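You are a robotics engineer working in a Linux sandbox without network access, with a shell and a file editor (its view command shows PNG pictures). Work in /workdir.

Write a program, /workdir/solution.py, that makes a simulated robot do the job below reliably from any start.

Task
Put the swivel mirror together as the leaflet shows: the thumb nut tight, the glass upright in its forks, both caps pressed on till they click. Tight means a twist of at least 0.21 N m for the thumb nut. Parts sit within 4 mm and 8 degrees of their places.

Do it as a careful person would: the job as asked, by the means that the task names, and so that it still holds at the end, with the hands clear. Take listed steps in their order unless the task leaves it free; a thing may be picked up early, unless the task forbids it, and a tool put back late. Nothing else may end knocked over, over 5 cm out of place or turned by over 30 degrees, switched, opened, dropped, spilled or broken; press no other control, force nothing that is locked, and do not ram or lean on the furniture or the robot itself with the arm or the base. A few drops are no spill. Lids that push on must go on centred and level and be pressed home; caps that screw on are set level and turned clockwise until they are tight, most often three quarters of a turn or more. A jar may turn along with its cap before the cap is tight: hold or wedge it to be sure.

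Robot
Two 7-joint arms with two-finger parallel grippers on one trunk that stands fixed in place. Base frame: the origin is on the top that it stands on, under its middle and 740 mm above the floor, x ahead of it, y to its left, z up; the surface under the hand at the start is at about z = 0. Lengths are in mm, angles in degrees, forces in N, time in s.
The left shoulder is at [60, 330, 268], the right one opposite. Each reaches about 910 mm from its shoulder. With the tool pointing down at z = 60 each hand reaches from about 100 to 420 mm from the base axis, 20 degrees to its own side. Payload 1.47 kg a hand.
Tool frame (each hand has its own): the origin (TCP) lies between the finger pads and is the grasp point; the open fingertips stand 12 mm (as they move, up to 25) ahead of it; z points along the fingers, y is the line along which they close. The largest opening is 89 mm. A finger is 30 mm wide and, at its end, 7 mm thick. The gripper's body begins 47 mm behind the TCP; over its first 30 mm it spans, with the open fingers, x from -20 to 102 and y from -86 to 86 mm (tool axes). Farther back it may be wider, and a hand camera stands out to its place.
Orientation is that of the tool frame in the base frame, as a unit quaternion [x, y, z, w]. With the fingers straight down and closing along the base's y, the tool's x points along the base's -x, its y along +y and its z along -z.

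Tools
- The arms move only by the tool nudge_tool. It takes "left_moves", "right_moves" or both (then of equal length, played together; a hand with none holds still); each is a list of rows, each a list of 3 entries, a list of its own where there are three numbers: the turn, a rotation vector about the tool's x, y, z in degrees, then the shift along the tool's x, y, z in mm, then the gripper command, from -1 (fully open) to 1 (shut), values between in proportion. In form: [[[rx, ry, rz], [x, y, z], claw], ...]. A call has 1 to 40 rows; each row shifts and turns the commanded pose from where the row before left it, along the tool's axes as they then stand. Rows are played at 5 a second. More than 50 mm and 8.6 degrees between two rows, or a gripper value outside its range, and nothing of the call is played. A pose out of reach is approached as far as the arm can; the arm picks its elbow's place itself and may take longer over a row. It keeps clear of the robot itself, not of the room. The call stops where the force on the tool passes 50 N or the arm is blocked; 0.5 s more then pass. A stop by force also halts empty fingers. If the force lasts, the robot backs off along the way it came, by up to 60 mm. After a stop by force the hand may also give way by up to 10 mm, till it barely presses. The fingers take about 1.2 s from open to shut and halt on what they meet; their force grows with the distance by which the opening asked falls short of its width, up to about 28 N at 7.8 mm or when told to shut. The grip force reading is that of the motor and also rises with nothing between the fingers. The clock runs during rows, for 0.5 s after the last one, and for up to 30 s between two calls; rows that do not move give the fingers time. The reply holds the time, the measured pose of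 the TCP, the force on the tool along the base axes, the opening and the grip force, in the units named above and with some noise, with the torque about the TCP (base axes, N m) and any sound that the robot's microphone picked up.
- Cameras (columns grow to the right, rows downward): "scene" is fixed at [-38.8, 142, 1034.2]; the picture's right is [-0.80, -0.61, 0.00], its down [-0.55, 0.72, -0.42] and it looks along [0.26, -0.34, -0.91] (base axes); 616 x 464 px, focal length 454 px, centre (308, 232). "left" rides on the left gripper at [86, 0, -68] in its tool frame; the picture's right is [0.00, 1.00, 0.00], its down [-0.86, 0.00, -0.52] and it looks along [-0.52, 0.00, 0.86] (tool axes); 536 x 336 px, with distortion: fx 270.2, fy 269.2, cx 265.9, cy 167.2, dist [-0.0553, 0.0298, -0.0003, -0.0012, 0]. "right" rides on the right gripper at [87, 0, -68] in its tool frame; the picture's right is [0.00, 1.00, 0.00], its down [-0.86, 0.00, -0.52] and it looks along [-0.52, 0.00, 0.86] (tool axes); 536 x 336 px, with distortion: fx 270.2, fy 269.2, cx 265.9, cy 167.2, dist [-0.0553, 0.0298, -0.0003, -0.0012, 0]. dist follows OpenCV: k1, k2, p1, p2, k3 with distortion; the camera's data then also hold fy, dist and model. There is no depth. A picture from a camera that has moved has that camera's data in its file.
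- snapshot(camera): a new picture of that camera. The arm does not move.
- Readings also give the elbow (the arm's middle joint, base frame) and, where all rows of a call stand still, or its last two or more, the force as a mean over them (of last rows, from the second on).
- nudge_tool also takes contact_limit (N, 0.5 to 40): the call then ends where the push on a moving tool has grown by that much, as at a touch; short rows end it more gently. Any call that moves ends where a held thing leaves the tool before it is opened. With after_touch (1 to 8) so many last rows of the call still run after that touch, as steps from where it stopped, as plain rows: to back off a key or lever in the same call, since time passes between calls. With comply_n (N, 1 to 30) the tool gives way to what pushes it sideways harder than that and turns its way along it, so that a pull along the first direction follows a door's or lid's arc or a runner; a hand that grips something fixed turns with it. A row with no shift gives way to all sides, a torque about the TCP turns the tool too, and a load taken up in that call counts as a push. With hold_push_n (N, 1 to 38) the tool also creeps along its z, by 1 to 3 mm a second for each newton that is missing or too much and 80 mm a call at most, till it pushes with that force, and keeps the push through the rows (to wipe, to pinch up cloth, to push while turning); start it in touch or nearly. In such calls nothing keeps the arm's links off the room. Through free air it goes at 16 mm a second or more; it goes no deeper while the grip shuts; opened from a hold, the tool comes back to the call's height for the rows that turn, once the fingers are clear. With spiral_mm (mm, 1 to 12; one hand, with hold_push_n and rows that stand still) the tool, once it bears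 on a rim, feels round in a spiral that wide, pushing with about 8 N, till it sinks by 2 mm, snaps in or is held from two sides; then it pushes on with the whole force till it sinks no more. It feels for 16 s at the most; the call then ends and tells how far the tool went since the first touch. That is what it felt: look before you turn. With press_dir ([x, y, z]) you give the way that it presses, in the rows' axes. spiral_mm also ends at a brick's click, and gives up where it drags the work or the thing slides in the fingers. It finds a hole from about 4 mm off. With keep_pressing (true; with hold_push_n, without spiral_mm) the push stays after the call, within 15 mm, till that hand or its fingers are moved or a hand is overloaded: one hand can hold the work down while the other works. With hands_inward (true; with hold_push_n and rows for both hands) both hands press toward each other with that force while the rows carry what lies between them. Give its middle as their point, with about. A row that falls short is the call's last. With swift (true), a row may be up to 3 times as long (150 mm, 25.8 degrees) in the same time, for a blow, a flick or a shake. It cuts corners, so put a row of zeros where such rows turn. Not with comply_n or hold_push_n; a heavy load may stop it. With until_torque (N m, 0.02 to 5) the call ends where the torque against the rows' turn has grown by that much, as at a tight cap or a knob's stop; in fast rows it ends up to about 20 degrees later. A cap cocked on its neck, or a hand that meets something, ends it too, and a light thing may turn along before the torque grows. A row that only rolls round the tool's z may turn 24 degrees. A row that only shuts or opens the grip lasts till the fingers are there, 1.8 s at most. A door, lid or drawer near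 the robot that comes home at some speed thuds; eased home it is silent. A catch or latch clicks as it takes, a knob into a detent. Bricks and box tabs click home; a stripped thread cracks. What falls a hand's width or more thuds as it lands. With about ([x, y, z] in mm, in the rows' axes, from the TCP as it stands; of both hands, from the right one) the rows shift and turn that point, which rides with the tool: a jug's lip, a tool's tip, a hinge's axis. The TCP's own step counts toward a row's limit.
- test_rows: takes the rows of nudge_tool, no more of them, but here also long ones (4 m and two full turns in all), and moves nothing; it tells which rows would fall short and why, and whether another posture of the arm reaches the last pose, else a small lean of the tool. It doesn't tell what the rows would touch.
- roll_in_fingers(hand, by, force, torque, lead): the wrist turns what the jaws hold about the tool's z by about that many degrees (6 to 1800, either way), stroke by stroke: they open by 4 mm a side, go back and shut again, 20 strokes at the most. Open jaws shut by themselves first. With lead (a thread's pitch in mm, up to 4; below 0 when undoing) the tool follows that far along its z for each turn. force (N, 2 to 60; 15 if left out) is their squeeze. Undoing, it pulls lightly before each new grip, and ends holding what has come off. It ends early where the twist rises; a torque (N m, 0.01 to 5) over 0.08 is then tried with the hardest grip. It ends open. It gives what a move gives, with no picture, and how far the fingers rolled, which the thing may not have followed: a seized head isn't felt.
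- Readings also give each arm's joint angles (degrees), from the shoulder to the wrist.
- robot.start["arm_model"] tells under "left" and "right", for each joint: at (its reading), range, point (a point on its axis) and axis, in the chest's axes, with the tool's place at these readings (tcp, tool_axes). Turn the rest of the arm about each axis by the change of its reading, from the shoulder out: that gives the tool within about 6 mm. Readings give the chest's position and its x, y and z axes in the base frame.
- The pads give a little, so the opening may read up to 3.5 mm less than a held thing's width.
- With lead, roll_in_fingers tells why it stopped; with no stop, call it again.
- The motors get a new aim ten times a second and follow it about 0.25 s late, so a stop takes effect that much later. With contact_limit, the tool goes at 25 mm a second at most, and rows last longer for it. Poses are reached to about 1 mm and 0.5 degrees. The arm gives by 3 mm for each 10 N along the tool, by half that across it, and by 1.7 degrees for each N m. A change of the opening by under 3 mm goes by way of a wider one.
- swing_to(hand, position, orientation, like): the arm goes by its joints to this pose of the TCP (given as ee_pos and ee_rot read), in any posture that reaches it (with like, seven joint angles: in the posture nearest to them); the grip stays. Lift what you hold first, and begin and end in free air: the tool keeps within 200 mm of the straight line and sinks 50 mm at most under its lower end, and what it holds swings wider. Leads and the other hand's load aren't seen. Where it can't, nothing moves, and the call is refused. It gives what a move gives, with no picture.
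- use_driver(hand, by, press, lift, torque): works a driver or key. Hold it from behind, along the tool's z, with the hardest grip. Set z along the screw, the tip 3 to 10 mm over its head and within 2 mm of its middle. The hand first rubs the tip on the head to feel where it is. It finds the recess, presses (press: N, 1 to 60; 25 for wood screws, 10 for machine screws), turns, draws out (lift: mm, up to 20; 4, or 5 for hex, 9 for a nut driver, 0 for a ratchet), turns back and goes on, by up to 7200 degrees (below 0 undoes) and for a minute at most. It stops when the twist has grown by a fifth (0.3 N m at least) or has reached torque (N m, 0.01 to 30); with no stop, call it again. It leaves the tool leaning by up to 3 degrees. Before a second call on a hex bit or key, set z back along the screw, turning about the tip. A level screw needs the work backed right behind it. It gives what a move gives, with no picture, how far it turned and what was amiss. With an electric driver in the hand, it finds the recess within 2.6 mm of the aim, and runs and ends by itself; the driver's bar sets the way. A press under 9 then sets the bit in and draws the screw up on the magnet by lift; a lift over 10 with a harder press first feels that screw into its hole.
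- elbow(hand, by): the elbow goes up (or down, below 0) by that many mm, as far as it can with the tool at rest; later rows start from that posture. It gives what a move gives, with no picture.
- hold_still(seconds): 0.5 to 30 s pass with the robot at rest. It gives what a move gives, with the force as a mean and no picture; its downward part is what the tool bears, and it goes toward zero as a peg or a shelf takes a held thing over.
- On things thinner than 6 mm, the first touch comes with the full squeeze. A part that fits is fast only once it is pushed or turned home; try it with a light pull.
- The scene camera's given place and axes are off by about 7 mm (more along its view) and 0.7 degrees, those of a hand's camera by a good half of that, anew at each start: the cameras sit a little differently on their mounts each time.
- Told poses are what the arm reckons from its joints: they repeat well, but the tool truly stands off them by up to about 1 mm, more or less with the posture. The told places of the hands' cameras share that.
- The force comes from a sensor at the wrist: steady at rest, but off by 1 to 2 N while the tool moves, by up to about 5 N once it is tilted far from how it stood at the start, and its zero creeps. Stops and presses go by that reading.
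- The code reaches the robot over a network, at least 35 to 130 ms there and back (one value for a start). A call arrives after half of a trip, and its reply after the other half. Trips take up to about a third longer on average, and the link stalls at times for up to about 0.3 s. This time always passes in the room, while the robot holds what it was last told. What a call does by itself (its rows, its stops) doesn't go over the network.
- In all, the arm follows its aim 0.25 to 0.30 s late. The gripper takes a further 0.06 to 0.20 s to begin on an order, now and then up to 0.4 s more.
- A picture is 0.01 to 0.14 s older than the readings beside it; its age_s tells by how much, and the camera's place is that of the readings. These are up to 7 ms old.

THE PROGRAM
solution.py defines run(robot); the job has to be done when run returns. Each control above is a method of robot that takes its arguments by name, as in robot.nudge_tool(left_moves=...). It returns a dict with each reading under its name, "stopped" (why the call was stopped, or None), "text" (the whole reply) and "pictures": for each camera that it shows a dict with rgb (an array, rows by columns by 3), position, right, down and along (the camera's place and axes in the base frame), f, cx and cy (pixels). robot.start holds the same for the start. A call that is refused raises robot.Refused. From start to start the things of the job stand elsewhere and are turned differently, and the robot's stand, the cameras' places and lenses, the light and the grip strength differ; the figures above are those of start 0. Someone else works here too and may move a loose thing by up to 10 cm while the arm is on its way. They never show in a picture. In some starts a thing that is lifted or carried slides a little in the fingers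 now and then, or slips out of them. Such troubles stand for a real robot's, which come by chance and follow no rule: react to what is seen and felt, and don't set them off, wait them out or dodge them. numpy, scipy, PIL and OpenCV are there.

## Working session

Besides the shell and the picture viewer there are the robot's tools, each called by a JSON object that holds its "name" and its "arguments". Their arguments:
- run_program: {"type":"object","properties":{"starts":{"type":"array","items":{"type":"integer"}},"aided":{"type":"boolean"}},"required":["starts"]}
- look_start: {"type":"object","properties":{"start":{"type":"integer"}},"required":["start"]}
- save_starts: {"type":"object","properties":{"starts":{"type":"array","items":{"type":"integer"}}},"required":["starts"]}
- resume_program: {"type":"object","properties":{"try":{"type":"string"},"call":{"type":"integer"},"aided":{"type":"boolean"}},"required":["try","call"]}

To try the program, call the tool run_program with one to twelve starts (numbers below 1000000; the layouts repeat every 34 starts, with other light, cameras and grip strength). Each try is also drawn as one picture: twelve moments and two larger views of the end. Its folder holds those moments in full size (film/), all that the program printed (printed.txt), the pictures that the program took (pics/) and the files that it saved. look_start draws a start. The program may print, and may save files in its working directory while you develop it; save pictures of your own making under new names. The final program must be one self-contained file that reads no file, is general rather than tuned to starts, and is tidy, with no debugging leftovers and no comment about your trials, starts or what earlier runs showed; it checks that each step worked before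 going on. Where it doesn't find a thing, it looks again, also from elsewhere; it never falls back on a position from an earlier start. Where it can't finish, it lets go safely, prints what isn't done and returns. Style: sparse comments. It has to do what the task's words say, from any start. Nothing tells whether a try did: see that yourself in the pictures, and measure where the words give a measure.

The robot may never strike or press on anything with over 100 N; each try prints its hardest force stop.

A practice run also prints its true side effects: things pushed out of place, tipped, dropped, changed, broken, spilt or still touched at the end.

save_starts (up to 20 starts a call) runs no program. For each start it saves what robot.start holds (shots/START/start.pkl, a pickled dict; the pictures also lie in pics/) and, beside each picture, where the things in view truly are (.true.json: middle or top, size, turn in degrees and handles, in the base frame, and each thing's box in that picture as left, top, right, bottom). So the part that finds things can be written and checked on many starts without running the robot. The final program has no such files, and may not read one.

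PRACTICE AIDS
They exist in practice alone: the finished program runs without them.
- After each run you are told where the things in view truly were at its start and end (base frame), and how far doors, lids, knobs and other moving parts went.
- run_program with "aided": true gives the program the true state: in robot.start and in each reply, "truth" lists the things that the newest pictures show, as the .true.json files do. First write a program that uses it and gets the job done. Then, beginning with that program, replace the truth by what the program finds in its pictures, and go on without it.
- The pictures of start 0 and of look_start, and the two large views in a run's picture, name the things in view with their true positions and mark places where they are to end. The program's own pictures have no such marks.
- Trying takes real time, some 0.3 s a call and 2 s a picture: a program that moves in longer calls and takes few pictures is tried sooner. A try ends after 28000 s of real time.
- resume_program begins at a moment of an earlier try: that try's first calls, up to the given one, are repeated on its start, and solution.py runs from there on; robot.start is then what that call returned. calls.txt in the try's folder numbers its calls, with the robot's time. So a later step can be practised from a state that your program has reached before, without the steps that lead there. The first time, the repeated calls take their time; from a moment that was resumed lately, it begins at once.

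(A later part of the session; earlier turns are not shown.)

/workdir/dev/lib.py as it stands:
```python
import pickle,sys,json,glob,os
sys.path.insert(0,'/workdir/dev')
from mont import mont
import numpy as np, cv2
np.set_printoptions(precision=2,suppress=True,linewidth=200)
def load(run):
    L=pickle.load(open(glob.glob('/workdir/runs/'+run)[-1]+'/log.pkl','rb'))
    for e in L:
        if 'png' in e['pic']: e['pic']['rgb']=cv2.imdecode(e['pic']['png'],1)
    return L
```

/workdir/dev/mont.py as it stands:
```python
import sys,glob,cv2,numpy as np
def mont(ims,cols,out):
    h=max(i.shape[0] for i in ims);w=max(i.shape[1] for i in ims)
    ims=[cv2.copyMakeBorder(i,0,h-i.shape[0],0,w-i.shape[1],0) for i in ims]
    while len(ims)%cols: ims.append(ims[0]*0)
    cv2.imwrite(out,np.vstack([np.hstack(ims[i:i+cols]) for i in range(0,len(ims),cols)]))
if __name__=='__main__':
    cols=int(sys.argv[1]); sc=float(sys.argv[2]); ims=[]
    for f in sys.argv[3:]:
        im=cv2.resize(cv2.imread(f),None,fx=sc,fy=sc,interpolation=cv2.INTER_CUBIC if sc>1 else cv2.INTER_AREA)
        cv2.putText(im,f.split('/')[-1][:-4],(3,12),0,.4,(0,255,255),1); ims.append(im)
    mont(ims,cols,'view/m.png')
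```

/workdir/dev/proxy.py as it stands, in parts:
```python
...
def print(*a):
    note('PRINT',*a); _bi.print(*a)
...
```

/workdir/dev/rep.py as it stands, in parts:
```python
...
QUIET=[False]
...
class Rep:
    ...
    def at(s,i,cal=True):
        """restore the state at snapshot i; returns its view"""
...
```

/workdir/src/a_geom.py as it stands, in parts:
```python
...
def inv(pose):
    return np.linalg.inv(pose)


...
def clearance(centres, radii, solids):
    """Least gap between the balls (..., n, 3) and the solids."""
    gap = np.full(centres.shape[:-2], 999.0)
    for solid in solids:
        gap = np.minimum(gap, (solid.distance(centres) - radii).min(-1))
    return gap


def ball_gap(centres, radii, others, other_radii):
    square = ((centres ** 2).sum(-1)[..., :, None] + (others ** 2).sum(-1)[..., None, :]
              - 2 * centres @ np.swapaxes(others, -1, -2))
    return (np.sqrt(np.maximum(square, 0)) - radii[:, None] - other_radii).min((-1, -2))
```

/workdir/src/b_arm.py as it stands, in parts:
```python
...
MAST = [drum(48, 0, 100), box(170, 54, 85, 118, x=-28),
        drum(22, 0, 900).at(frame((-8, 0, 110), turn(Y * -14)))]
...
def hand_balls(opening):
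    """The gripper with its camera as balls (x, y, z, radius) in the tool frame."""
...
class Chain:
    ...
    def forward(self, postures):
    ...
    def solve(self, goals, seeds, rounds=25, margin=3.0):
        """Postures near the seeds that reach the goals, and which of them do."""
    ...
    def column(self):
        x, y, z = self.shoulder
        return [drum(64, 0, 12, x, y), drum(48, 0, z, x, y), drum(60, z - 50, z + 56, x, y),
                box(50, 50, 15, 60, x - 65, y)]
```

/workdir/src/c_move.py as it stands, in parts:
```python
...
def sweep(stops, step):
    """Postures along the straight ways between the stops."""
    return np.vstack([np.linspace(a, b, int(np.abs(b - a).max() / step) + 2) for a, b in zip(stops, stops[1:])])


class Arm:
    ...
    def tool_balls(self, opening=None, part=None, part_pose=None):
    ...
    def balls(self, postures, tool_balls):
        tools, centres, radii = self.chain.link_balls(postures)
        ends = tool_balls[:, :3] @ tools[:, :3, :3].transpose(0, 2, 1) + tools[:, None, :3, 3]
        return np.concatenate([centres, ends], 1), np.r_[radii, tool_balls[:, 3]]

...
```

```bash
cd /workdir; cat src/i_job.py
```

```text
# ---------------------------------------------------------------- the job

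NUT_SEAT = 112.0
SNUG, TIGHT = 0.12, 0.35        # N m: the nut has met the bar; it is tight with a margin
UPRIGHT = 3.0


class Job:
    def __init__(self, robot):
        self.rig, self.table = Rig(robot), Table()
        self.eyes, self.planner = Eyes(self.rig, self.table), Planner(self.rig, self.table)
        self.origin = None
        self.steps = [("find the parts", self.eyes.survey)]
        for part in self.table.parts:
            self.steps.append((f"fit the {part.name}", partial(self.fit, part)))
            if part.kind is NUT:
                self.steps.append(("tighten the thumb nut", self.tighten))
        self.steps.append(("set the glass upright", self.straighten))

    def run(self):
        while self.steps and self.persist(self.steps[0][1]):
            note('DONE', self.steps[0][0])  #D
            self.steps.pop(0)
        self.persist(self.withdraw)
        if self.steps:
            print("Not done: " + "; ".join(name for name, _ in self.steps))
        else:
            print("The mirror is put together.")

    def persist(self, step):
        for arm in self.rig.arms:
            arm.shunned.clear()
        for _ in range(6):
            try:
                for arm in self.rig.arms:
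                    arm.back_out()
                step()
                return True
            except Trouble as trouble:
                print(trouble)
        return False

    def locate(self, *needed):
        for thing in self.table.things:
            if thing.lost and (thing in needed or thing.pose is not None):
                self.eyes.seek(thing)
            if thing.lost and thing in needed:
                raise Trouble(f"the {thing.name} is nowhere to be seen")
            if thing.lost:
                thing.pose = None

    def holder_of(self, part):
        return next((arm for arm in self.rig.arms if arm.load is part), None)

    def fit(self, part):
        foot = self.table.foot
        for _ in range(3):
            self.locate(foot, part.root)
            arm = self.holder_of(part)
            if arm is None:
                if part.kind is BAR:
                    self.planner.choose_bar_yaw()
                plan = self.planner.plan(part)
                if plan.pick is None:
                    part.root.lost = True
                    raise Trouble(f"the {part.name} can't be brought to its place")
                note('PLAN', part.name, plan.pick.arm.name, plan.cost, 'tilt', math.degrees(math.asin(plan.pick.grip[2, 0])), 'seat', plan.seat.pose[:3, 3])  #D
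                arm, seats = plan.pick.arm, [plan.seat]
                self.pick(part, plan.pick)
            else:
                seats = self.planner.seats(part)
            self.deliver(arm, seats + [self.origin])
            if part.root is foot:
                return
        raise Trouble(f"the {part.name} hasn't got to its place")

    def reach_for(self, part, reach, opening):
        """Brings the open fingers round the part, looking at it on the way down."""
        arm = reach.arm
        arm.open_to(opening)
        arm.travel(reach.posture, self.table.solids(), PICK_LIFT)
        views = [self.eyes.look(arm)]
        self.eyes.measure(part, views)
        arm.way_out = arm.pose[2, 3], opening
        for height in (25, 0):
            if arm.line(raised(part.pose @ reach.grip, height), 5, contact_limit=5)["stopped"]:
                arm.shunned.append(reach.posture)
                raise Trouble(f"the fingers met something beside the {part.name}")
            if height:
                self.eyes.measure(part, views + [self.eyes.look(arm)])

    def grip(self, arm, part):
        arm.open_to(0)
        if abs(arm.opening - part.kind.width) > 4.5:
            raise Trouble(f"the fingers shut to {arm.opening:.0f} mm, which is not the {part.name}'s width")

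    def pick(self, part, reach):
        arm = reach.arm
        self.reach_for(part, reach, part.kind.width + PICK_SPARE)
        self.grip(arm, part)
        # The fingers centre and square the part, but only along the line on which they close.
        held = inv(arm.pose) @ part.pose
        pitch = turn_of(held[:3, :3] @ reach.grip[:3, :3]) * Y
        arm.load, arm.load_pose = part, frame(held[:3, 3] * (1, 0, 1), turn(pitch) @ reach.grip[:3, :3].T)
        self.origin = Seat(part.on, part.local, part.on.kind.height - part.local[2, 3] if part.on else 0)
        part.on = part.local = None
        self.eyes.note_grip(arm)
        arm.back_out()

    def deliver(self, arm, seats):
        """Puts the held part in the first of the seats that the arm can reach, and lets go."""
        part = arm.load
        for seat in seats:
            reach = self.planner.delivery(arm, seat)
            if np.isfinite(reach.cost):
                break
        else:
            raise NoWay(f"there is no place in reach for the {part.name}")
        arm.travel(reach.posture, self.table.solids(), seat.lift(part.kind))
        facing = reach.grip @ arm.load_pose
        place = self.eyes.measure_seat(arm, seat) @ facing
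        note('  goal', place[:3, 3])  #D
        arm.way_out = arm.pose[2, 3], part.kind.width + PLACE_SPARE
        arm.shunned.append(reach.posture)
        if seat.base is None:
            arm.ease(raised(place, 14), [0])
            self.lower(arm, place, 0)
        else:
            {CAP: self.press_on, NUT: self.start_nut}.get(part.kind, self.slide_in)(arm, place, seat.depth)
        arm.shunned.pop()
        arm.load, part.on, part.local = None, seat.base, seat.local
        if seat.base and part.kind is NUT:
            part.local = raised(seat.local, -THREAD_PITCH)
        arm.back_out()
        if seat.base and not self.eyes.confirm(arm, part):
            print(f"the {part.name} doesn't show in its place")

    def lower(self, arm, place, depth, force=4.0):
        """Lowers the part till it bears on something, slowly at the mouth and at the end; tells how far it has to go."""
        for end, step in ((max(depth - 16, -3), 1.2), (10, 5), (-4, 1.2)):
            way = arm.above(place) - end
            if way > 4 and arm.rise(-way, step, contact_limit=force)["stopped"]:
                break
        note('  lowered', (arm.pose @ arm.load_pose - place)[:3, 3])  #D
        return arm.above(place)

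    def slide_in(self, arm, place, depth):
        arm.ease(raised(place, depth + 6))
        for _ in range(4):
            if self.lower(arm, place, depth) < 7:
                break
            arm.push(4, 3, spiral_mm=2.5)
            if not 7 < arm.above(place) < depth - 1.5:
                break
        note('  seated', (arm.pose @ arm.load_pose - place)[:3, 3])  #D
        if arm.above(place) > 7:
            raise Trouble(f"the {arm.load.name} doesn't go in")
        if arm.load.kind is DISH and not arm.resists(arm.pose[:3, 1]):
            raise Trouble("the dish went down beside the rod")

    def peck(self, arm, place, depth):
        """Tries spots round the place; yields whenever the part has sunk past the mouth."""
        for x, y in [(0, 0), *hoop(0.9, 6), *hoop(1.7, 10)]:
            arm.ease(raised(place, depth + 3) @ frame((x, y, 0)), (12, 7, 3, 0))
            if self.lower(arm, place, depth, 3) < depth - 2.2:
                yield
            arm.rise(depth + 6 - arm.above(place), 4)

    def press_on(self, arm, place, depth):
        clicks = self.rig.clicks
        for _ in self.peck(arm, place, depth):
            for force in (5, 8, 11, 15):
                if self.rig.clicks == clicks:
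                    arm.push(force, 5)
            if self.rig.clicks > clicks:
                return
        raise Trouble("the cap didn't click")

    def stroke(self, arm, end):
        """Turns the nut clockwise up to that roll, following its thread; tells whether it met resistance."""
        count = max(1, int((end - arm.roll) / 15))
        rows = [(Z * 15, Z * THREAD_PITCH * 15 / 360)] * count
        return bool(arm.play(rows, until_torque=SNUG, comply_n=1.5)["stopped"])

    def wind_back(self, arm, by):
        count = max(1, math.ceil(by / 23))
        arm.play([(Z * -by / count, Z * 0)] * count)

    def start_nut(self, arm, place, depth):
        """Sets the nut on the rod and turns it till the thread holds it."""
        solids = self.table.solids(*self.table.pile(self.table.foot))
        low, high = arm.roll_range(solids + [solid.at(frame(Z * 45)) for solid in solids])
        self.wind_back(arm, arm.roll - low)
        place = frame(place[:3, 3], turn(Z * heading((arm.pose @ arm.load_pose)[:3, 0])))
        for _ in self.peck(arm, place, depth):
            self.stroke(arm, high)
            if arm.resists(Z):
                return
            break
        raise Trouble("the thumb nut didn't take the thread")

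    def tighten(self):
        table, nut = self.table, self.table.nut
        self.locate(table.foot)
        grips = [grip_pose(NUT, yaw, 0) for yaw in NUT.yaws]
        options = [reach for arm in self.rig.arms for reach in self.planner.picks(arm, nut, grips)]
        reach = min(options, key=lambda r: r.cost + np.abs(r.posture - r.arm.posture).max() / 60)
        if not np.isfinite(reach.cost):
            raise NoWay("the thumb nut is out of reach")
        arm, opening = reach.arm, NUT.width + 13
        self.reach_for(nut, reach, opening)
        low, high = arm.roll_range(table.solids(*table.pile(table.foot)))
        self.wind_back(arm, arm.roll - low)
        snug = False
        while nut.local[2, 3] > NUT_SEAT - 4:
            idle, start = arm.read("wrist_torque")[2], heading(arm.pose[:3, 0])
            self.grip(arm, nut)
            if snug and self.twist(arm, idle):
                break
            snug = self.stroke(arm, high)
            turned = (start - heading(arm.pose[:3, 0]) + 10) % 360 - 10
            nut.local = raised(nut.local, -THREAD_PITCH * turned / 360)
            note('  stroke', turned, snug, nut.local[2, 3])  #D
            centre = arm.pose[:2, 3]
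            arm.open_to(opening)
            # The nut has eight flats.
            flats = (arm.roll - low + 5) // 45
            self.wind_back(arm, 45 * (min(flats, 1) if snug else flats))
            arm.line(frame((*centre, (nut.pose @ reach.grip)[2, 3]), aim(heading(arm.aimed[:3, 0]))))
        else:
            raise Trouble("the thumb nut doesn't get tight")
        note('  nut ends at', nut.local[2, 3])  #D
        nut.local = frame(Z * NUT_SEAT)
        arm.back_out()
        self.eyes.find_bar([self.eyes.look(arm)])
        if not self.eyes.confirm(arm, nut):
            print("the thumb nut doesn't show down on the bar")

    def twist(self, arm, idle):
        """The last part of a turn, bearing down so that the foot doesn't turn along; tells whether it got tight."""
        arm.push(8, 5)
        wanted = np.clip(TIGHT - (arm.read("wrist_torque")[2] - idle), 0.15, 0.5)
        reply = arm.play([(Z * 1.5, Z * 0)] * 30, hold_push_n=8, until_torque=float(wanted))
        return bool(reply["stopped"])

    def straighten(self):
        """Looks at the glass and, if it leans, pinches it upright."""
        glass = self.table.glass
        self.locate(self.table.foot)
        upright = self.planner.seats(glass)[0]
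        grips = [grip_pose(GLASS, yaw, tilt) for tilt in (0, 15, 30, 42) for yaw in GLASS.yaws]
        reach = cheapest([r for arm in self.rig.arms for r in self.planner.places(arm, glass, upright, grips)])
        if not np.isfinite(reach.cost):
            raise NoWay("the glass is out of reach")
        arm = reach.arm
        arm.travel(reach.posture, self.table.solids(), PICK_LIFT)
        arm.open_to(70)
        for _ in range(3):
            tilt = self.eyes.glass_tilt(arm)
            note('  glass tilt', tilt)  #D
            if tilt < UPRIGHT:
                return
            arm.way_out = arm.pose[2, 3], 70
            if arm.line(upright.pose @ reach.grip, 5, contact_limit=4)["stopped"]:
                raise Trouble("the fingers met the glass")
            for opening in (*range(64, 10, -6), 0):
                arm.open_to(opening)
            arm.back_out()
            self.rig.settle(5)
        raise Trouble("the glass doesn't stay upright")

    def withdraw(self):
        """Puts back what a hand still holds, and lifts the hands clear."""
        for arm in self.rig.arms:
            if arm.load is not None:
                self.deliver(arm, [self.origin, *self.planner.spots(arm.load, arm.pose[:3, 3])])
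            goal, reached = arm.chain.solve(raised(arm.pose, 60), arm.posture)
            if reached[0] and arm.pose[2, 3] < 340:
                with suppress(NoWay):
                    arm.travel(goal[0], self.table.solids())


def run(robot):
    Job(robot).run()
```

```bash
cd /workdir; cat dev/proxy.py dev/tr.sh dev/rep.py; for s in 102 108; do echo "== $s"; dev/tr.sh 015_start$s 220 | grep -E "PLAN|DONE|PRINT|make way|wall|REFUSED|refused" | head -60; done
```

```text
# ---- development logging
import pickle as _pk, time as _tm, traceback as _tb, builtins as _bi, sys as _sys
_LOG=[]; _OUT=open('trace.txt','w'); _T0=_tm.time()
def note(*a):
    _OUT.write(' '.join(np.array2string(x,precision=2,suppress_small=True,max_line_width=200) if isinstance(x,np.ndarray) else f'{x:.2f}' if isinstance(x,float) else str(x) for x in a)+'\n'); _OUT.flush()
def print(*a):
    note('PRINT',*a); _bi.print(*a)
class _Proxy:
    def __init__(s,r): s._r=r; s.start=r.start; s.Refused=r.Refused; s._n=0; s._last=r.start; s._h='left'
    def __getattr__(s,name):
        def f(**kw):
            s._n+=1
            st=[x.name for x in _tb.extract_stack() if x.name not in('f','call','play','run','<module>','settle','main') and x.name[0]!='_'][-4:]
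            try: o=getattr(s._r,name)(**kw)
            except s._r.Refused as e:
                note(f'#{s._n}',name,'REFUSED',e,kw if name=='swing_to' else ''); raise
            if name=='snapshot':
                c=kw['camera']; p=dict(o['pictures'][c]); p['png']=cv2.imencode('.png',p.pop('rgb'))[1]
                _LOG.append(dict(tag=f'#{s._n} '+'/'.join(st[-3:-1]),cam=c,pic=p,read={k:v for k,v in s._last.items() if k not in('pictures','text','truth')},truth=o.get('truth')))
                note(f'#{s._n}','SNAP',len(_LOG),c,'/'.join(st))
            elif name=='test_rows': note(f'#{s._n}','test',o['text'])
            else:
                s._last=o; h=s._h=kw.get('hand') or ('left' if 'left_moves' in kw else 'right' if 'right_moves' in kw else s._h)
                ex=[l for l in o['text'].split('\n') if not l.startswith(('left_','right_','chest','time')) and 'joints allow' not in l]
                op={k:v for k,v in kw.items() if k not in('hand','left_moves','right_moves','position','orientation','like','seconds')}
                if name=='swing_to': op='dq %.0f q %s'%(np.abs(np.array(kw['like'])-o[h+'_joint angles']).max(),np.round(o[h+'_joint angles']).astype(int).tolist())
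                elif 'press_dir' in op: op['press_dir']='..'
                if 'about' in op: op['about']='..'
                note(f'#{s._n}','%.0f/%.0f'%(o['time'],_tm.time()-_T0),name[:5],h[0],'/'.join(st[-3:]),op or '',o[h+'_ee_pos'],'F',o[h+'_force'],'T',o[h+'_wrist_torque'],'op',o[h+'_opening'],o[h+'_finger_force'],('STOP '+o['stopped'].replace('stopped in ','').replace('the force on the tool changed by as much as was asked','touch').split('; the commanded')[0]) if o['stopped'] else '',*[l for l in ex if not o['stopped'] or o['stopped'] not in l])
            return o
        return f
_run=run
def run(robot):
    try: _run(_Proxy(robot))
    except Exception: note(_tb.format_exc()); _bi.print('CRASH',_tb.format_exc()[-600:])
    finally:
        _pk.dump(_LOG,open('log.pkl','wb')); _pk.dump(dict(robot.start),open('start.pkl','wb')); note('real',_tm.time()-_T0); _OUT.close()
def keep(eyes,arm,axes):
    tb=eyes.table; c=eyes.cameras[arm]
    _LOG[-1]['st']=dict(tool=frame(arm.pose[:3,3],axes),mount=c.mount,told=c.told,tcol=c.table,load=arm.load and tb.things.index(arm.load),load_pose=arm.load_pose,things=[(t.on and tb.things.index(t.on),t.local,t.lost) for t in tb.things])
#!/bin/bash
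# usage: tr.sh RUN [width]
grep -v -e "hold_ " runs/$1/trace.txt | sed "s/\.0\([],]\)/\1/g; s/, /,/g; s/'//g; s/contact_limit/cl/; s/ T \[[^]]*,\([^],]*\)\]/ Tz \1/; s/  */ /g; s/nudge //; s/\[ /[/g; s/-0\. /0 /g; s/\. / /g; s/ (\(left\|right\) hand)//; s/\(op [0-9.]*\) [0-9.]*/\1/" | cut -c1-${2:-170}
# offline replay helpers
from lib import *
import time
QUIET=[False]
def note(*a):
    if not QUIET[0]: print(*[f'{x:.2f}' if isinstance(x,float) else x for x in a])
def keep(*a): pass
exec(''.join(open(f).read() for f in sorted(glob.glob('/workdir/src/[a-i]_*.py'))))
NAMES={'mirror foot':'foot','trinket dish':'dish','stem sleeve':'sleeve','fork post':'post','round mirror':'glass','post cap':'cap','mirror holder':'glass holder'}
class R:
    class Refused(Exception): pass
class Rep:
    def __init__(s,run):
        s.L=[None]+load(run); r=R(); r.start=pickle.load(open(glob.glob('/workdir/runs/'+run)[-1]+'/start.pkl','rb')); s.j=Job(r); s.tb=s.j.table; s.rig=s.j.rig; s.eyes=s.j.eyes; s.arms={a.name:a for a in s.rig.arms}
    def at(s,i,cal=True):
        """restore the state at snapshot i; returns its view"""
        e=s.L[i]; st=e['st']; s.rig.state=e['read']; a=s.arms[e['cam']]
        for t,(on,local,lost) in zip(s.tb.things,st['things']): t.on=None if on is None else s.tb.things[on]; t.local=local; t.lost=lost
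        for x in s.rig.arms: x.load=None; x.aimed=x.pose
        if cal:
            for x in s.rig.arms:
                k=[f for f in s.L[1:i+1] if f['cam']==x.name][-1:]; k=[f for f in k if f['st']['tcol'] is not None and not np.allclose(f['st']['mount'],f['st']['told'])] or [f for f in s.L[9:] if f['cam']==x.name][:1]
                if k: c=s.eyes.cameras[x]; c.mount=k[0]['st']['mount']; c.table=k[0]['st']['tcol']
        return s.view(i)
    def view(s,i):
        e=s.L[i]; st=e['st']; a=s.arms[e['cam']]; old=s.rig.state; s.rig.state=e['read']
        a.load=None if st['load'] is None else s.tb.things[st['load']]; a.load_pose=st['load_pose']
        v=s.eyes.view(a,st['tool'],e['pic']['rgb']); v.e=e; v.arm=a; s.rig.state=old; return v
    def truth(s,i,name): return [t for t in s.L[i]['truth'] or [] if NAMES.get(t['name'],t['name'])==name]
def draw(v,things,solids=(),sc=2,crop=None):
    im=cv2.resize(v.rgb[:,:,::-1],None,fx=sc,fy=sc,interpolation=cv2.INTER_CUBIC); P=[]
    so=list(solids)+[s for t in things for s in t.solids]
    for t in things:
        if t.pose is None: continue
        for sh in t.shapes:
            p,n=v.outline(sh,so)
            for u in v.project(p): cv2.circle(im,tuple(((u+.5)*sc-.5).round().astype(int)),1 if sc>2 else 0,(0,255,0),-1); P.append(u)
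    if crop and P:
        c=((np.min(P,0)+np.max(P,0))/2*sc).astype(int); c=np.clip(c,crop//2,np.array(im.shape[1::-1])-crop//2); im=im[c[1]-crop//2:c[1]+crop//2,c[0]-crop//2:c[0]+crop//2]
    return im
def dm(c): d=inv(c.told)@c.mount; return np.r_[d[:3,3],turn_of(d[:3,:3])]
== 102
 make way left 44 [-15 -34 0 107 0 107 0.] 409.15 True 486.63
wall (1.2722218725854067e-14,np.float64(785.0)) 1253
DONE find the parts
PLAN dish right 5.65 tilt 42.00 seat [202.52 -138.82 18 ]
 make way left 53 [0 -5 0 103 0 82 -0.] 115.07 True 140.31
DONE fit the dish
PLAN sleeve right 5.18 tilt 0.00 seat [202.34 -138.96 35.74]
DONE fit the sleeve
PLAN cross bar right 5.36 tilt 0.00 seat [202.45 -138.99 96.08]
DONE fit the cross bar
PLAN thumb nut left 14.89 tilt 30.00 seat [200 60 0.]
 make way right 44 [-15 -34 0 106 0 107 -0.] 220.81 True 306.76
#134 swing_to REFUSED it found no way there; nothing moved {hand: left,position: [202.39149418436955,60.640643933738886,62.493699511491975],like: [50.00878523660119,-1.2033423324651182,-3.441318921081225,150.457192387343
PRINT swing_to was refused: it found no way there; nothing moved
PRINT the thumb nut didnt take the thread
 make way right 65 [30 -5 0 103 0 82 -0.] 63.81 True 63.81
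#215 swing_to REFUSED it found no way there; nothing moved {hand: left,position: [199.7051850307724,-135.25464256256004,185.7745145417342],like: [72.73165681448711,-6.021005776075135,-2.647921784358822,139.60125449990733
PRINT swing_to was refused: it found no way there; nothing moved
#216 swing_to REFUSED it found no way there; nothing moved {hand: left,position: [199.08112891237005,-135.1738488934668,185.77496543646947],like: [79.0681600969942,-7.648321106866516,-5.771009272320877,143.95879330920056
PRINT swing_to was refused: it found no way there; nothing moved
 make way right 0 [28 -6 1 103 0 82 0.] 49.75 True 65.49
#217 swing_to REFUSED it found no way there; nothing moved {hand: left,position: [200.78004631080967,-135.8738227170682,185.77357864624108],like: [57.23265362199726,0.9351507824330516,5.923832881158277,128.07052881537956
PRINT swing_to was refused: it found no way there; nothing moved
#218 swing_to REFUSED it found no way there; nothing moved {hand: left,position: [198.4652326459447,-135.25326839563309,185.77404134603992],like: [43.96588424997992,-9.266608292333762,31.354800491509668,145.794733949798,
PRINT swing_to was refused: it found no way there; nothing moved
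 make way right 52 [0 -18 0 95 0 103 -0.] 63.65 True 63.65
PRINT Not done: fit the thumb nut; tighten the thumb nut; fit the post; fit the post; fit the glass; fit the cap; fit the cap; set the glass upright
== 108
 make way left 46 [-15 -18 0 95 0 103 -0.] 412.88 True 486.71
wall (-1.2722218725854067e-14,np.float64(835.0)) 1712
DONE find the parts
PLAN dish left 5.14 tilt 42.00 seat [341.98 -298.26 18 ]
 make way right 54 [0 1 0 75 0 104 0.] 110.80 True 126.26
#44 swing_to REFUSED it found no way there; nothing moved {hand: left,position: [339.1987051687015,-293.4708453886017,238.7304680081325],like: [75.6641298868473,19.68622626317301,-10.627507149326652,109.4866002212526,-7.
PRINT swing_to was refused: it found no way there; nothing moved
#45 swing_to REFUSED it found no way there; nothing moved {hand: left,position: [378.27239490581724,11.94563437888121,239.96067792724267],like: [44.9762178342372,-4.103743953803542,-0.01390247334908228,119.55353373593859
PRINT swing_to was refused: it found no way there; nothing moved
#46 swing_to REFUSED it found no way there; nothing moved {hand: left,position: [378.2714251940982,11.951625683366217,239.96067791406813],like: [44.9762178342372,-4.103743953803542,-0.01390247334908228,119.55353373593859
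PRINT swing_to was refused: it found no way there; nothing moved
#47 swing_to REFUSED it found no way there; nothing moved {hand: left,position: [340.5563639694848,-292.9078632947592,348.7335648914372],like: [52.29726833236578,13.301117054099125,13.60828562754096,99.38712949859728,8.9
PRINT swing_to was refused: it found no way there; nothing moved
DONE fit the dish
PLAN sleeve left 3.38 tilt 0.00 seat [341.9 -297.59 35.49]
 make way right 48 [-15 1 0 75 0 104 0.] 92.98 True 99.39
DONE fit the sleeve
PLAN cross bar right 5.41 tilt 0.00 seat [341.09 -296.45 95.78]
 make way left 46 [-15 -18 0 95 0 103 -0.] 131.77 True 173.47
DONE fit the cross bar
PLAN thumb nut right 2.87 tilt 0.00 seat [341.26 -297.03 119.88]
DONE fit the thumb nut
DONE tighten the thumb nut
PLAN post right 7.26 tilt -32.00 seat [409.36 -272.17 96.81]
DONE fit the post
PLAN post right 6.89 tilt -32.00 seat [270.42 -322.54 96.84]
DONE fit the post
PLAN glass right 2.10 tilt 0.00 seat [339.38 -296.92 133.01]
DONE fit the glass
PLAN cap right 4.70 tilt 0.00 seat [409.09 -272.34 202.62]
PRINT the foot is not where it was
PRINT the foot is not where it was
PRINT the foot is not where it was
PRINT the foot is not where it was
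PRINT the foot is not where it was
PRINT the foot is not where it was
PRINT Not done: fit the cap; fit the cap; set the glass upright
```

```bash
cd /workdir; grep -n -B3 -A2 "REFUSED" runs/015_start102/trace.txt | cut -c1-520 | head -60
```

```text
204-  make way right 44 [-15. -34.   0. 106.   0. 107.  -0.] 220.81 True 306.76
205-#132 234/675 swing r make_way/follow/swing dq 0 q [-14, -34, 0, 106, 0, 107, 0] [311.1, -397.1, 470.5] F [0.1, -0.3, 0.0] T [0.05, 0.01, 0.0] op 33.70 0.10 
206-#133 235/680 swing l travel/follow/swing dq 0 q [16, -48, 28, 158, 2, 90, 138] [190.8, 262.0, 192.9] F [0.0, 0.1, -1.2] T [0.02, 0.0, 0.01] op 27.50 27.90 
207:#134 swing_to REFUSED it found no way there; nothing moved {'hand': 'left', 'position': [202.39149418436955, 60.640643933738886, 62.493699511491975], 'like': [50.00878523660119, -1.2033423324651182, -3.441318921081225, 150.45719238734384, 34.08935745982186, 51.41944102839322, -144.83854244756134], 'orientation': [-0.12609052970409723, 0.957754458665896, -0.0337377359361866, -0.2562602981314837]}
208-PRINT swing_to was refused: it found no way there; nothing moved
209-#135 239/692 swing l travel/follow/swing dq 3 q [72, -8, 2, 146, 4, 12, -5] [201.5, -136.3, 185.9] F [0.0, 0.0, -0.8] T [-0.01, -0.02, 0.02] op 27.50 27.80 
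--
305-#213 328/918 nudge l back_out/rise/line  [205.6, -141.2, 185.4] F [-0.2, 0.2, -1.2] T [0.02, -0.02, 0.0] op 27.90 28.10 
306-  make way right 65 [ 30.  -5.   0. 103.  -0.  82.  -0.] 63.81 True 63.81
307-#214 330/923 swing r make_way/follow/swing dq 2 q [28, -6, 1, 103, 0, 82, 0] [449.6, -105.9, 350.1] F [0.1, -0.2, -0.2] T [0.04, 0.01, 0.0] op 33.70 0.00 
308:#215 swing_to REFUSED it found no way there; nothing moved {'hand': 'left', 'position': [199.7051850307724, -135.25464256256004, 185.7745145417342], 'like': [72.73165681448711, -6.021005776075135, -2.647921784358822, 139.60125449990733, 39.10711984267338, 26.49188378288627, -67.28943751021735], 'orientation': [-0.5880738276697036, 0.7663942777462125, -0.15735018243569943, -0.2050607332845985]}
309-PRINT swing_to was refused: it found no way there; nothing moved
310:#216 swing_to REFUSED it found no way there; nothing moved {'hand': 'left', 'position': [199.08112891237005, -135.1738488934668, 185.77496543646947], 'like': [79.0681600969942, -7.648321106866516, -5.771009272320877, 143.95879330920056, 27.420126653513826, 16.567422074171844, -41.3208823336457], 'orientation': [-0.6830747340374568, 0.6830789573490756, -0.18277347361548668, -0.18277281824463523]}
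311-PRINT swing_to was refused: it found no way there; nothing moved
312-  make way right 0 [ 28.  -6.   1. 103.   0.  82.   0.] 49.75 True 65.49
313:#217 swing_to REFUSED it found no way there; nothing moved {'hand': 'left', 'position': [200.78004631080967, -135.8738227170682, 185.77357864624108], 'like': [57.23265362199726, 0.9351507824330516, 5.923832881158277, 128.07052881537956, 39.39696649653205, 48.18049050052653, -97.96967450529682], 'orientation': [-0.36967940147228434, 0.8924850253428881, -0.09891302497972715, -0.23879663556080116]}
314-PRINT swing_to was refused: it found no way there; nothing moved
315:#218 swing_to REFUSED it found no way there; nothing moved {'hand': 'left', 'position': [198.4652326459447, -135.25326839563309, 185.77404134603992], 'like': [43.96588424997992, -9.266608292333762, 31.354800491509668, 145.794733949798, 19.141503138603046, 12.777385640170491, -16.287475746263226], 'orientation': [0.7663935482035845, -0.588074685912958, 0.2050593641286736, 0.15735231248202083]}
316-PRINT swing_to was refused: it found no way there; nothing moved
317-  make way right 52 [  0. -18.   0.  95.   0. 103.  -0.] 63.65 True 63.65
```

```bash
cd /workdir; grep -n -B3 -A3 "REFUSED" runs/015_start108/trace.txt | cut -c1-520 | head -40
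```

```text
66-  make way right 54 [  0.   1.   0.  75.  -0. 104.   0.] 110.80 True 126.26
67-#42 66/191 swing r make_way/follow/swing dq 4 q [4, 2, -4, 74, 0, 104, 0] [510.2, -330.0, 470.2] F [-0.1, -0.3, 0.3] T [0.05, -0.02, 0.0] op 88.80 0.00 
68-#43 67/194 swing l travel/follow/swing dq 2 q [59, -5, 14, 162, 36, -22, -18] [280.0, -54.3, 144.8] F [0.0, -0.2, -0.5] T [0.02, -0.02, 0.01] op 23.10 27.90 
69:#44 swing_to REFUSED it found no way there; nothing moved {'hand': 'left', 'position': [339.1987051687015, -293.4708453886017, 238.7304680081325], 'like': [75.6641298868473, 19.68622626317301, -10.627507149326652, 109.4866002212526, -7.084944697884687, 9.315964683421118, 13.592486901923593], 'orientation': [0.8081456436484457, -0.46656198737121746, 0.31128134772338395, 0.17979002517318132]}
70-PRINT swing_to was refused: it found no way there; nothing moved
71:#45 swing_to REFUSED it found no way there; nothing moved {'hand': 'left', 'position': [378.27239490581724, 11.94563437888121, 239.96067792724267], 'like': [44.9762178342372, -4.103743953803542, -0.01390247334908228, 119.55353373593859, 0.001756654491822062, 64.55032331080842, -10.402000309523462], 'orientation': [0.8854462284217732, -0.464741838626997, 1.8042309025772863e-06, -8.901439316943057e-09]}
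72-PRINT swing_to was refused: it found no way there; nothing moved
73:#46 swing_to REFUSED it found no way there; nothing moved {'hand': 'left', 'position': [378.2714251940982, 11.951625683366217, 239.96067791406813], 'like': [44.9762178342372, -4.103743953803542, -0.01390247334908228, 119.55353373593859, 0.001756654491822062, 64.55032331080842, -14.968046357092422], 'orientation': [0.8662300705674403, -0.4996453390570899, 1.8017746834030505e-06, -8.291891756229528e-08]}
74-PRINT swing_to was refused: it found no way there; nothing moved
75:#47 swing_to REFUSED it found no way there; nothing moved {'hand': 'left', 'position': [340.5563639694848, -292.9078632947592, 348.7335648914372], 'like': [52.29726833236578, 13.301117054099125, 13.60828562754096, 99.38712949859728, 8.989519536614653, 26.390915729095994, -17.155652830176194], 'orientation': [0.7403078323492408, -0.56809477343078, 0.28522399886592276, 0.2187690842736492]}
76-PRINT swing_to was refused: it found no way there; nothing moved
77-#48 71/204 swing l follow/swing/swing dq 2 q [58, -15, 9, 141, 19, 31, -7] [230.2, -101.6, 224.3] F [-0.1, -0.1, -0.8] T [0.0, -0.01, -0.01] op 23.10 27.80 
78-#49 73/208 swing l follow/swing/swing dq 2 q [58, -25, 2, 121, 1, 84, 4] [235.3, 26.8, 350.1] F [-0.1, -0.2, -0.6] T [0.02, -0.02, -0.02] op 23.10 27.20 
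```

```bash
cd /workdir; cat dev/lib.py; cat > dev/t13.py <<'E'
# swings: accepted vs refused, with gaps by kind
from rep import *
import sys,re,ast
QUIET[0]=True
for run in sorted(glob.glob('/workdir/runs/'+sys.argv[1])):
    nm=run.split('/')[-1]; r=Rep(nm); snap=None
    q={a.name:a.posture for a in r.rig.arms}; op={'left':89,'right':89}
    for line in open(run+'/trace.txt'):
        m=re.match(r'#(\d+) SNAP (\d+)',line)
        if m:
            snap=int(m[2]); 
            for h in q: q[h]=np.array(r.L[snap]['read'][h+'_joint angles'])
            continue
        m=re.match(r'#(\d+) \S+ nudge (.) .*?(\[[-\d., ]+\]) F .* op ([\d.]+)',line)
        if m:
            h='left' if m[2]=='l' else 'right'; a=r.arms[h]; T=a.chain.forward(q[h])[0][0]; T[:3,3]=eval(m[3]); q[h]=a.chain.solve(T,q[h])[0][0]; op[h]=float(m[4]); continue
        ok=re.match(r'#(\d+) \S+ swing (.) .* q (\[.*?\])',line); bad=re.match(r'#(\d+) swing_to REFUSED (.*?) (\{.*\})',line)
        if not(ok or bad): continue
        if ok: h='left' if ok[2]=='l' else 'right'; g=np.array(eval(ok[3]),float)
        else: kw=eval(bad[3]); h=kw['hand']; g=np.array(kw['like'])
        if snap and snap>=9:
            r.at(snap); a=r.arms[h]; o=a.other
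            held=a.load if op[h]<30 else None
            P=sweep(np.array([q[h],g]),2); tb=a.tool_balls(op[h],held,a.load_pose); n=18+len(hand_balls(0))
            c,rad=a.balls(P,tb); oc,orad=o.balls(q[o.name],hand_balls(op[o.name]))
            so=[s for t in r.tb.things if t is not r.tb.leaflet for s in t.solids]
            G=dict(things=clearance(c[:,5:n],rad[5:n],so).min(),held=clearance(c[:,n:],rad[n:],so).min() if held else 999,leaf=clearance(c,rad,r.tb.leaflet.solids).min(),mast=clearance(c[:,5:],rad[5:],MAST).min(),col=clearance(c[:,9:],rad[9:],a.chain.column()).min(),own=ball_gap(c[:,12:],rad[12:],c[:,:6],rad[:6]).min(),other=ball_gap(c,rad,oc,orad).min())
            if bad or 'STOP' in line or len(sys.argv)>2: print(nm[-3:],(ok or bad)[1],'BAD' if bad else 'STOP' if 'STOP' in line else 'ok ',h[0],held and held.name,q[h].round().astype(int).tolist(),g.round().astype(int).tolist(),{k:int(v) for k,v in G.items()})
        if ok: q[h]=g
E
OMP_NUM_THREADS=1 python3 dev/t13.py "015_*" all > /tmp/sw.txt; grep -E "BAD|STOP" /tmp/sw.txt | sed "s/'//g;s/, /,/g;s/: /=/g"; wc -l /tmp/sw.txt
python3 - <<'E'
import re,numpy as np
D=[eval(l[l.index('{'):]) for l in open('/tmp/sw.txt') if ' ok ' in l]
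for k in D[0]: print(k,sorted(d[k] for d in D)[:15])
E
```

```text
import pickle,sys,json,glob,os
sys.path.insert(0,'/workdir/dev')
from mont import mont
import numpy as np, cv2
np.set_printoptions(precision=2,suppress=True,linewidth=200)
def load(run):
    L=pickle.load(open(glob.glob('/workdir/runs/'+run)[-1]+'/log.pkl','rb'))
    for e in L:
        if 'png' in e['pic']: e['pic']['rgb']=cv2.imdecode(e['pic']['png'],1)
    return L
102 134 BAD l thumb nut [16,-48,28,158,2,90,138] [50,-1,-3,150,34,51,-145] {things=62,held=117,leaf=211,mast=100,col=41,own=51,other=221}
102 215 BAD l thumb nut [71,-7,2,145,4,12,-5] [73,-6,-3,140,39,26,-67] {things=31,held=25,leaf=320,mast=105,col=161,own=134,other=114}
102 216 BAD l thumb nut [71,-7,2,145,4,12,-5] [79,-8,-6,144,27,17,-41] {things=35,held=29,leaf=327,mast=105,col=161,own=134,other=120}
102 217 BAD l thumb nut [71,-7,2,145,4,12,-5] [57,1,6,128,39,48,-98] {things=23,held=18,leaf=304,mast=105,col=161,own=134,other=70}
102 218 BAD l thumb nut [71,-7,2,145,4,12,-5] [44,-9,31,146,19,13,-16] {things=36,held=29,leaf=327,mast=91,col=158,own=116,other=119}
104 65 BAD r dish [78,13,-26,131,13,-4,-3] [35,-11,11,156,-6,-7,9] {things=38,held=30,leaf=136,mast=210,col=122,own=107,other=216}
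105 157 STOP r thumb nut [12,-16,0,142,1,55,32] [12,-16,0,142,0,55,32] {things=31,held=25,leaf=177,mast=282,col=173,own=139,other=413}
106 45 BAD l dish [72,-19,-3,164,-4,-7,2] [94,22,-25,119,16,0,-3] {things=38,held=30,leaf=170,mast=119,col=86,own=83,other=115}
106 47 BAD l dish [72,-19,-3,164,-4,-7,2] [38,22,27,119,-15,0,0] {things=38,held=30,leaf=170,mast=119,col=86,own=83,other=126}
106 130 STOP l None [28,31,0,68,0,81,50] [11,26,0,70,0,84,43] {things=366,held=999,leaf=138,mast=291,col=257,own=226,other=352}
108 44 BAD l dish [59,-5,14,162,36,-22,-18] [76,20,-11,109,-7,9,14] {things=77,held=53,leaf=255,mast=99,col=99,own=86,other=119}
108 45 BAD l dish [59,-5,14,162,36,-22,-18] [45,-4,0,120,0,65,-10] {things=147,held=121,leaf=227,mast=99,col=99,own=86,other=183}
108 46 BAD l dish [59,-5,14,162,36,-22,-18] [45,-4,0,120,0,65,-15] {things=147,held=121,leaf=226,mast=99,col=99,own=86,other=183}
108 47 BAD l dish [59,-5,14,162,36,-22,-18] [52,13,14,99,9,26,-17] {things=121,held=87,leaf=255,mast=99,col=99,own=86,other=105}
110 293 STOP l thumb nut [70,2,1,119,3,67,19] [72,3,2,118,-6,66,-26] {things=42,held=32,leaf=332,mast=130,col=231,own=177,other=58}
112 67 BAD l dish [56,-3,12,159,34,-20,-19] [28,-1,6,117,17,42,-12] {things=128,held=101,leaf=209,mast=120,col=110,own=97,other=206}
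112 68 BAD l dish [56,-3,12,159,34,-20,-19] [51,-1,6,117,17,42,-13] {things=135,held=114,leaf=209,mast=120,col=110,own=97,other=156}
112 69 BAD l dish [56,-3,12,159,34,-20,-19] [51,-1,6,117,17,42,-7] {things=135,held=114,leaf=209,mast=120,col=110,own=97,other=158}
112 70 BAD l dish [56,-3,12,159,34,-20,-19] [45,-4,0,120,0,65,-79] {things=135,held=114,leaf=209,mast=120,col=110,own=97,other=188}
112 71 BAD l dish [56,-3,12,159,34,-20,-19] [78,-8,-50,139,-42,5,36] {things=84,held=73,leaf=209,mast=120,col=110,own=97,other=205}
114 138 BAD r thumb nut [38,-37,35,169,7,70,148] [43,-25,-10,163,26,59,-133] {things=54,held=72,leaf=285,mast=98,col=26,own=44,other=260}
114 139 BAD r thumb nut [38,-37,35,169,7,70,148] [-2,-26,-3,140,18,89,-144] {things=49,held=58,leaf=304,mast=106,col=26,own=44,other=260}
114 140 BAD r thumb nut [38,-37,35,169,7,70,148] [36,-23,-34,143,5,81,-145] {things=37,held=29,leaf=295,mast=105,col=26,own=44,other=260}
114 193 BAD r thumb nut [28,-24,4,147,-19,79,143] [29,-45,9,164,-26,66,107] {things=38,held=30,leaf=346,mast=231,col=79,own=83,other=371}
114 194 BAD r thumb nut [28,-24,4,147,-19,79,143] [0,-55,37,165,0,60,84] {things=38,held=30,leaf=346,mast=171,col=82,own=55,other=340}
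114 195 BAD r thumb nut [28,-24,4,147,-19,79,143] [40,-29,34,171,4,61,153] {things=22,held=24,leaf=330,mast=102,col=37,own=40,other=257}
114 196 BAD r thumb nut [28,-24,4,147,-19,79,143] [70,-29,7,174,-14,61,158] {things=18,held=19,leaf=332,mast=91,col=36,own=54,other=255}
114 197 BAD r thumb nut [28,-24,4,147,-19,79,143] [11,-31,51,168,21,66,157] {things=19,held=24,leaf=327,mast=131,col=25,own=36,other=284}
577 /tmp/sw.txt
things [8, 10, 13, 13, 13, 13, 13, 14, 14, 15, 15, 15, 15, 15, 15]
held [10, 13, 13, 13, 14, 14, 14, 14, 16, 18, 18, 18, 18, 19, 19]
leaf [62, 63, 70, 70, 76, 77, 79, 82, 84, 87, 88, 91, 93, 95, 96]
mast [11, 17, 18, 19, 21, 23, 25, 28, 32, 32, 33, 43, 44, 50, 51]
col [23, 26, 26, 26, 26, 26, 26, 27, 31, 32, 32, 32, 37, 38, 38]
own [22, 24, 24, 25, 29, 30, 30, 31, 35, 36, 38, 39, 42, 42, 44]
other [33, 37, 39, 54, 56, 58, 58, 68, 68, 68, 69, 69, 69, 69, 70]
```

```bash
cd /workdir; cat > dev/t14.py <<'E'
from rep import *
import re
r=Rep('015_start102'); out=[]
for l in open('/tmp/sw.txt'):
    if 'None' in l: continue
    a,b=[np.array(eval(x),float) for x in re.findall(r'\[.*?\]',l)]
    w=l.split(); ch=r.arms['left' if w[3]=='l' else 'right'].chain
    T=ch.forward(np.linspace(a,b,21))[0]; up=T[0][2,:3]; up1=T[-1][2,:3]
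    tl=np.degrees(np.arccos(np.clip(T[:,2,:3]@up,-1,1))); tl1=np.degrees(np.arccos(np.clip(T[:,2,:3]@up1,-1,1)))
    sink=min(T[0,2,3],T[-1,2,3])-T[:,2,3].min()
    out.append((round((tl+tl1-tl[-1]).max()),w[0],w[1],w[2],w[4],round(tl.max()),round(tl[-1]),'sink',round(sink),'dz',round(T[-1,2,3]-T[0,2,3]),'z0',round(T[0,2,3]),'dq',np.abs(a-b).max(),'q4',a[3],b[3], 'loc',(inv(T[0])@T[2])[:3,3].round()))
out.sort(reverse=True)
for i,o in enumerate(out):
    if i<30 or o[3]=='BAD': print(*o)
print(len(out))
E
OMP_NUM_THREADS=1 python3 dev/t14.py
```

```text
105 114 139 BAD thumb 53 1 sink 0 dz 147 z0 95 dq 292.0 q4 169.0 140.0 loc [ -3.  -6. -14.]
103 114 140 BAD thumb 52 0 sink 0 dz 93 z0 95 dq 293.0 q4 169.0 143.0 loc [ -6.  -5. -16.]
102 114 198 ok thumb 51 1 sink 0 dz 97 z0 190 dq 303.0 q4 147.0 124.0 loc [  5.   0. -18.]
102 102 134 BAD thumb 51 0 sink 0 dz -130 z0 193 dq 283.0 q4 158.0 150.0 loc [-30.  -8.  -3.]
100 114 138 BAD thumb 50 1 sink 1 dz 17 z0 95 dq 281.0 q4 169.0 163.0 loc [-11.   3.  -5.]
47 102 135 ok thumb 24 1 sink 7 dz -6 z0 193 dq 143.0 q4 158.0 146.0 loc [-39.   8. -15.]
36 102 46 ok dish 19 1 sink 0 dz -66 z0 255 dq 90.0 q4 132.0 167.0 loc [-31. -16. -16.]
18 111 331 ok cap 31 30 sink 0 dz 161 z0 88 dq 138.0 q4 171.0 121.0 loc [-20.  -3. -23.]
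18 102 217 BAD thumb 9 0 sink 14 dz -1 z0 187 dq 93.0 q4 145.0 128.0 loc [-4. -8.  3.]
15 106 148 ok thumb 8 1 sink 0 dz -185 z0 251 dq 48.0 q4 114.0 75.0 loc [ 36.   0. -10.]
15 104 355 ok cap 8 1 sink 0 dz 271 z0 84 dq 68.0 q4 56.0 103.0 loc [-21. -35. -34.]
15 102 220 ok thumb 34 30 sink 0 dz 55 z0 187 dq 154.0 q4 145.0 138.0 loc [ -9. -34.  -9.]
14 108 44 BAD dish 7 0 sink 0 dz 94 z0 148 dq 53.0 q4 162.0 109.0 loc [26. 22. 12.]
12 114 48 ok dish 42 42 sink 0 dz -166 z0 350 dq 84.0 q4 121.0 120.0 loc [  4. -43.  17.]
12 114 194 BAD thumb 6 1 sink 0 dz -1 z0 190 dq 59.0 q4 147.0 165.0 loc [-3.  5. -4.]
12 111 47 ok dish 6 1 sink 0 dz -14 z0 199 dq 55.0 q4 141.0 164.0 loc [7. 6. 3.]
12 111 44 ok dish 7 1 sink 0 dz 15 z0 185 dq 56.0 q4 164.0 141.0 loc [-12.  -3. -17.]
11 112 71 BAD dish 6 0 sink 0 dz 95 z0 147 dq 76.0 q4 159.0 139.0 loc [22. -5.  1.]
10 108 47 BAD dish 5 0 sink 0 dz 210 z0 148 dq 63.0 q4 162.0 99.0 loc [33. 24. 10.]
10 106 47 BAD dish 5 0 sink 0 dz -7 z0 193 dq 45.0 q4 164.0 119.0 loc [18. -5. 12.]
9 103 162 ok thumb 4 0 sink 0 dz 23 z0 91 dq 95.0 q4 149.0 148.0 loc [-8.  8. -3.]
8 111 332 ok cap 28 28 sink 0 dz 26 z0 249 dq 138.0 q4 121.0 71.0 loc [ 25. -17. -19.]
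8 108 229 ok post 4 0 sink 0 dz 63 z0 209 dq 56.0 q4 158.0 122.0 loc [ 13.   1. -18.]
7 106 261 ok post 30 30 sink 0 dz 78 z0 159 dq 89.0 q4 166.0 152.0 loc [-6.  6. -8.]
7 104 65 BAD dish 4 0 sink 1 dz 10 z0 184 dq 43.0 q4 131.0 156.0 loc [-9.  5. -7.]
6 114 54 ok dish 3 1 sink 0 dz -15 z0 197 dq 75.0 q4 128.0 120.0 loc [5. 3. 7.]
6 114 51 ok dish 3 1 sink 0 dz 13 z0 184 dq 76.0 q4 120.0 128.0 loc [ -4. -15.  -5.]
6 113 46 ok dish 42 42 sink 0 dz -56 z0 242 dq 80.0 q4 151.0 167.0 loc [14. 21. 11.]
6 106 45 BAD dish 3 1 sink 0 dz -11 z0 193 dq 45.0 q4 164.0 119.0 loc [18. -4. 13.]
6 106 262 ok post 30 30 sink 0 dz 22 z0 236 dq 85.0 q4 152.0 164.0 loc [17. -1. -0.]
6 102 215 BAD thumb 3 0 sink 2 dz -3 z0 187 dq 62.0 q4 145.0 140.0 loc [-2. -3.  1.]
5 114 197 BAD thumb 3 1 sink 0 dz -129 z0 190 dq 47.0 q4 147.0 168.0 loc [-15.  21.   5.]
3 114 195 BAD thumb 2 0 sink 0 dz -126 z0 190 dq 30.0 q4 147.0 171.0 loc [-18.  20.   5.]
3 114 193 BAD thumb 1 1 sink 0 dz -3 z0 190 dq 36.0 q4 147.0 164.0 loc [1. 1. 0.]
3 112 70 BAD dish 42 42 sink 0 dz 89 z0 147 dq 85.0 q4 159.0 120.0 loc [ 9. 10.  8.]
2 108 45 BAD dish 44 44 sink 0 dz 88 z0 148 dq 87.0 q4 162.0 120.0 loc [10. 10. 10.]
1 112 69 BAD dish 23 23 sink 0 dz 138 z0 147 dq 62.0 q4 159.0 117.0 loc [18. 13.  6.]
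1 112 68 BAD dish 21 21 sink 0 dz 138 z0 147 dq 62.0 q4 159.0 117.0 loc [18. 13.  6.]
1 112 67 BAD dish 21 21 sink 0 dz 138 z0 147 dq 62.0 q4 159.0 117.0 loc [19. -6.  7.]
1 108 46 BAD dish 44 44 sink 0 dz 88 z0 148 dq 87.0 q4 162.0 120.0 loc [10. 10. 10.]
1 102 216 BAD thumb 1 0 sink 0 dz 0 z0 187 dq 36.0 q4 145.0 144.0 loc [-1. -0. -0.]
0 114 196 BAD thumb 1 1 sink 0 dz -126 z0 190 dq 42.0 q4 147.0 174.0 loc [-17.  18.   6.]
0 102 218 BAD thumb 1 1 sink 0 dz -5 z0 187 dq 29.0 q4 145.0 146.0 loc [-0.  0. -1.]
308
```

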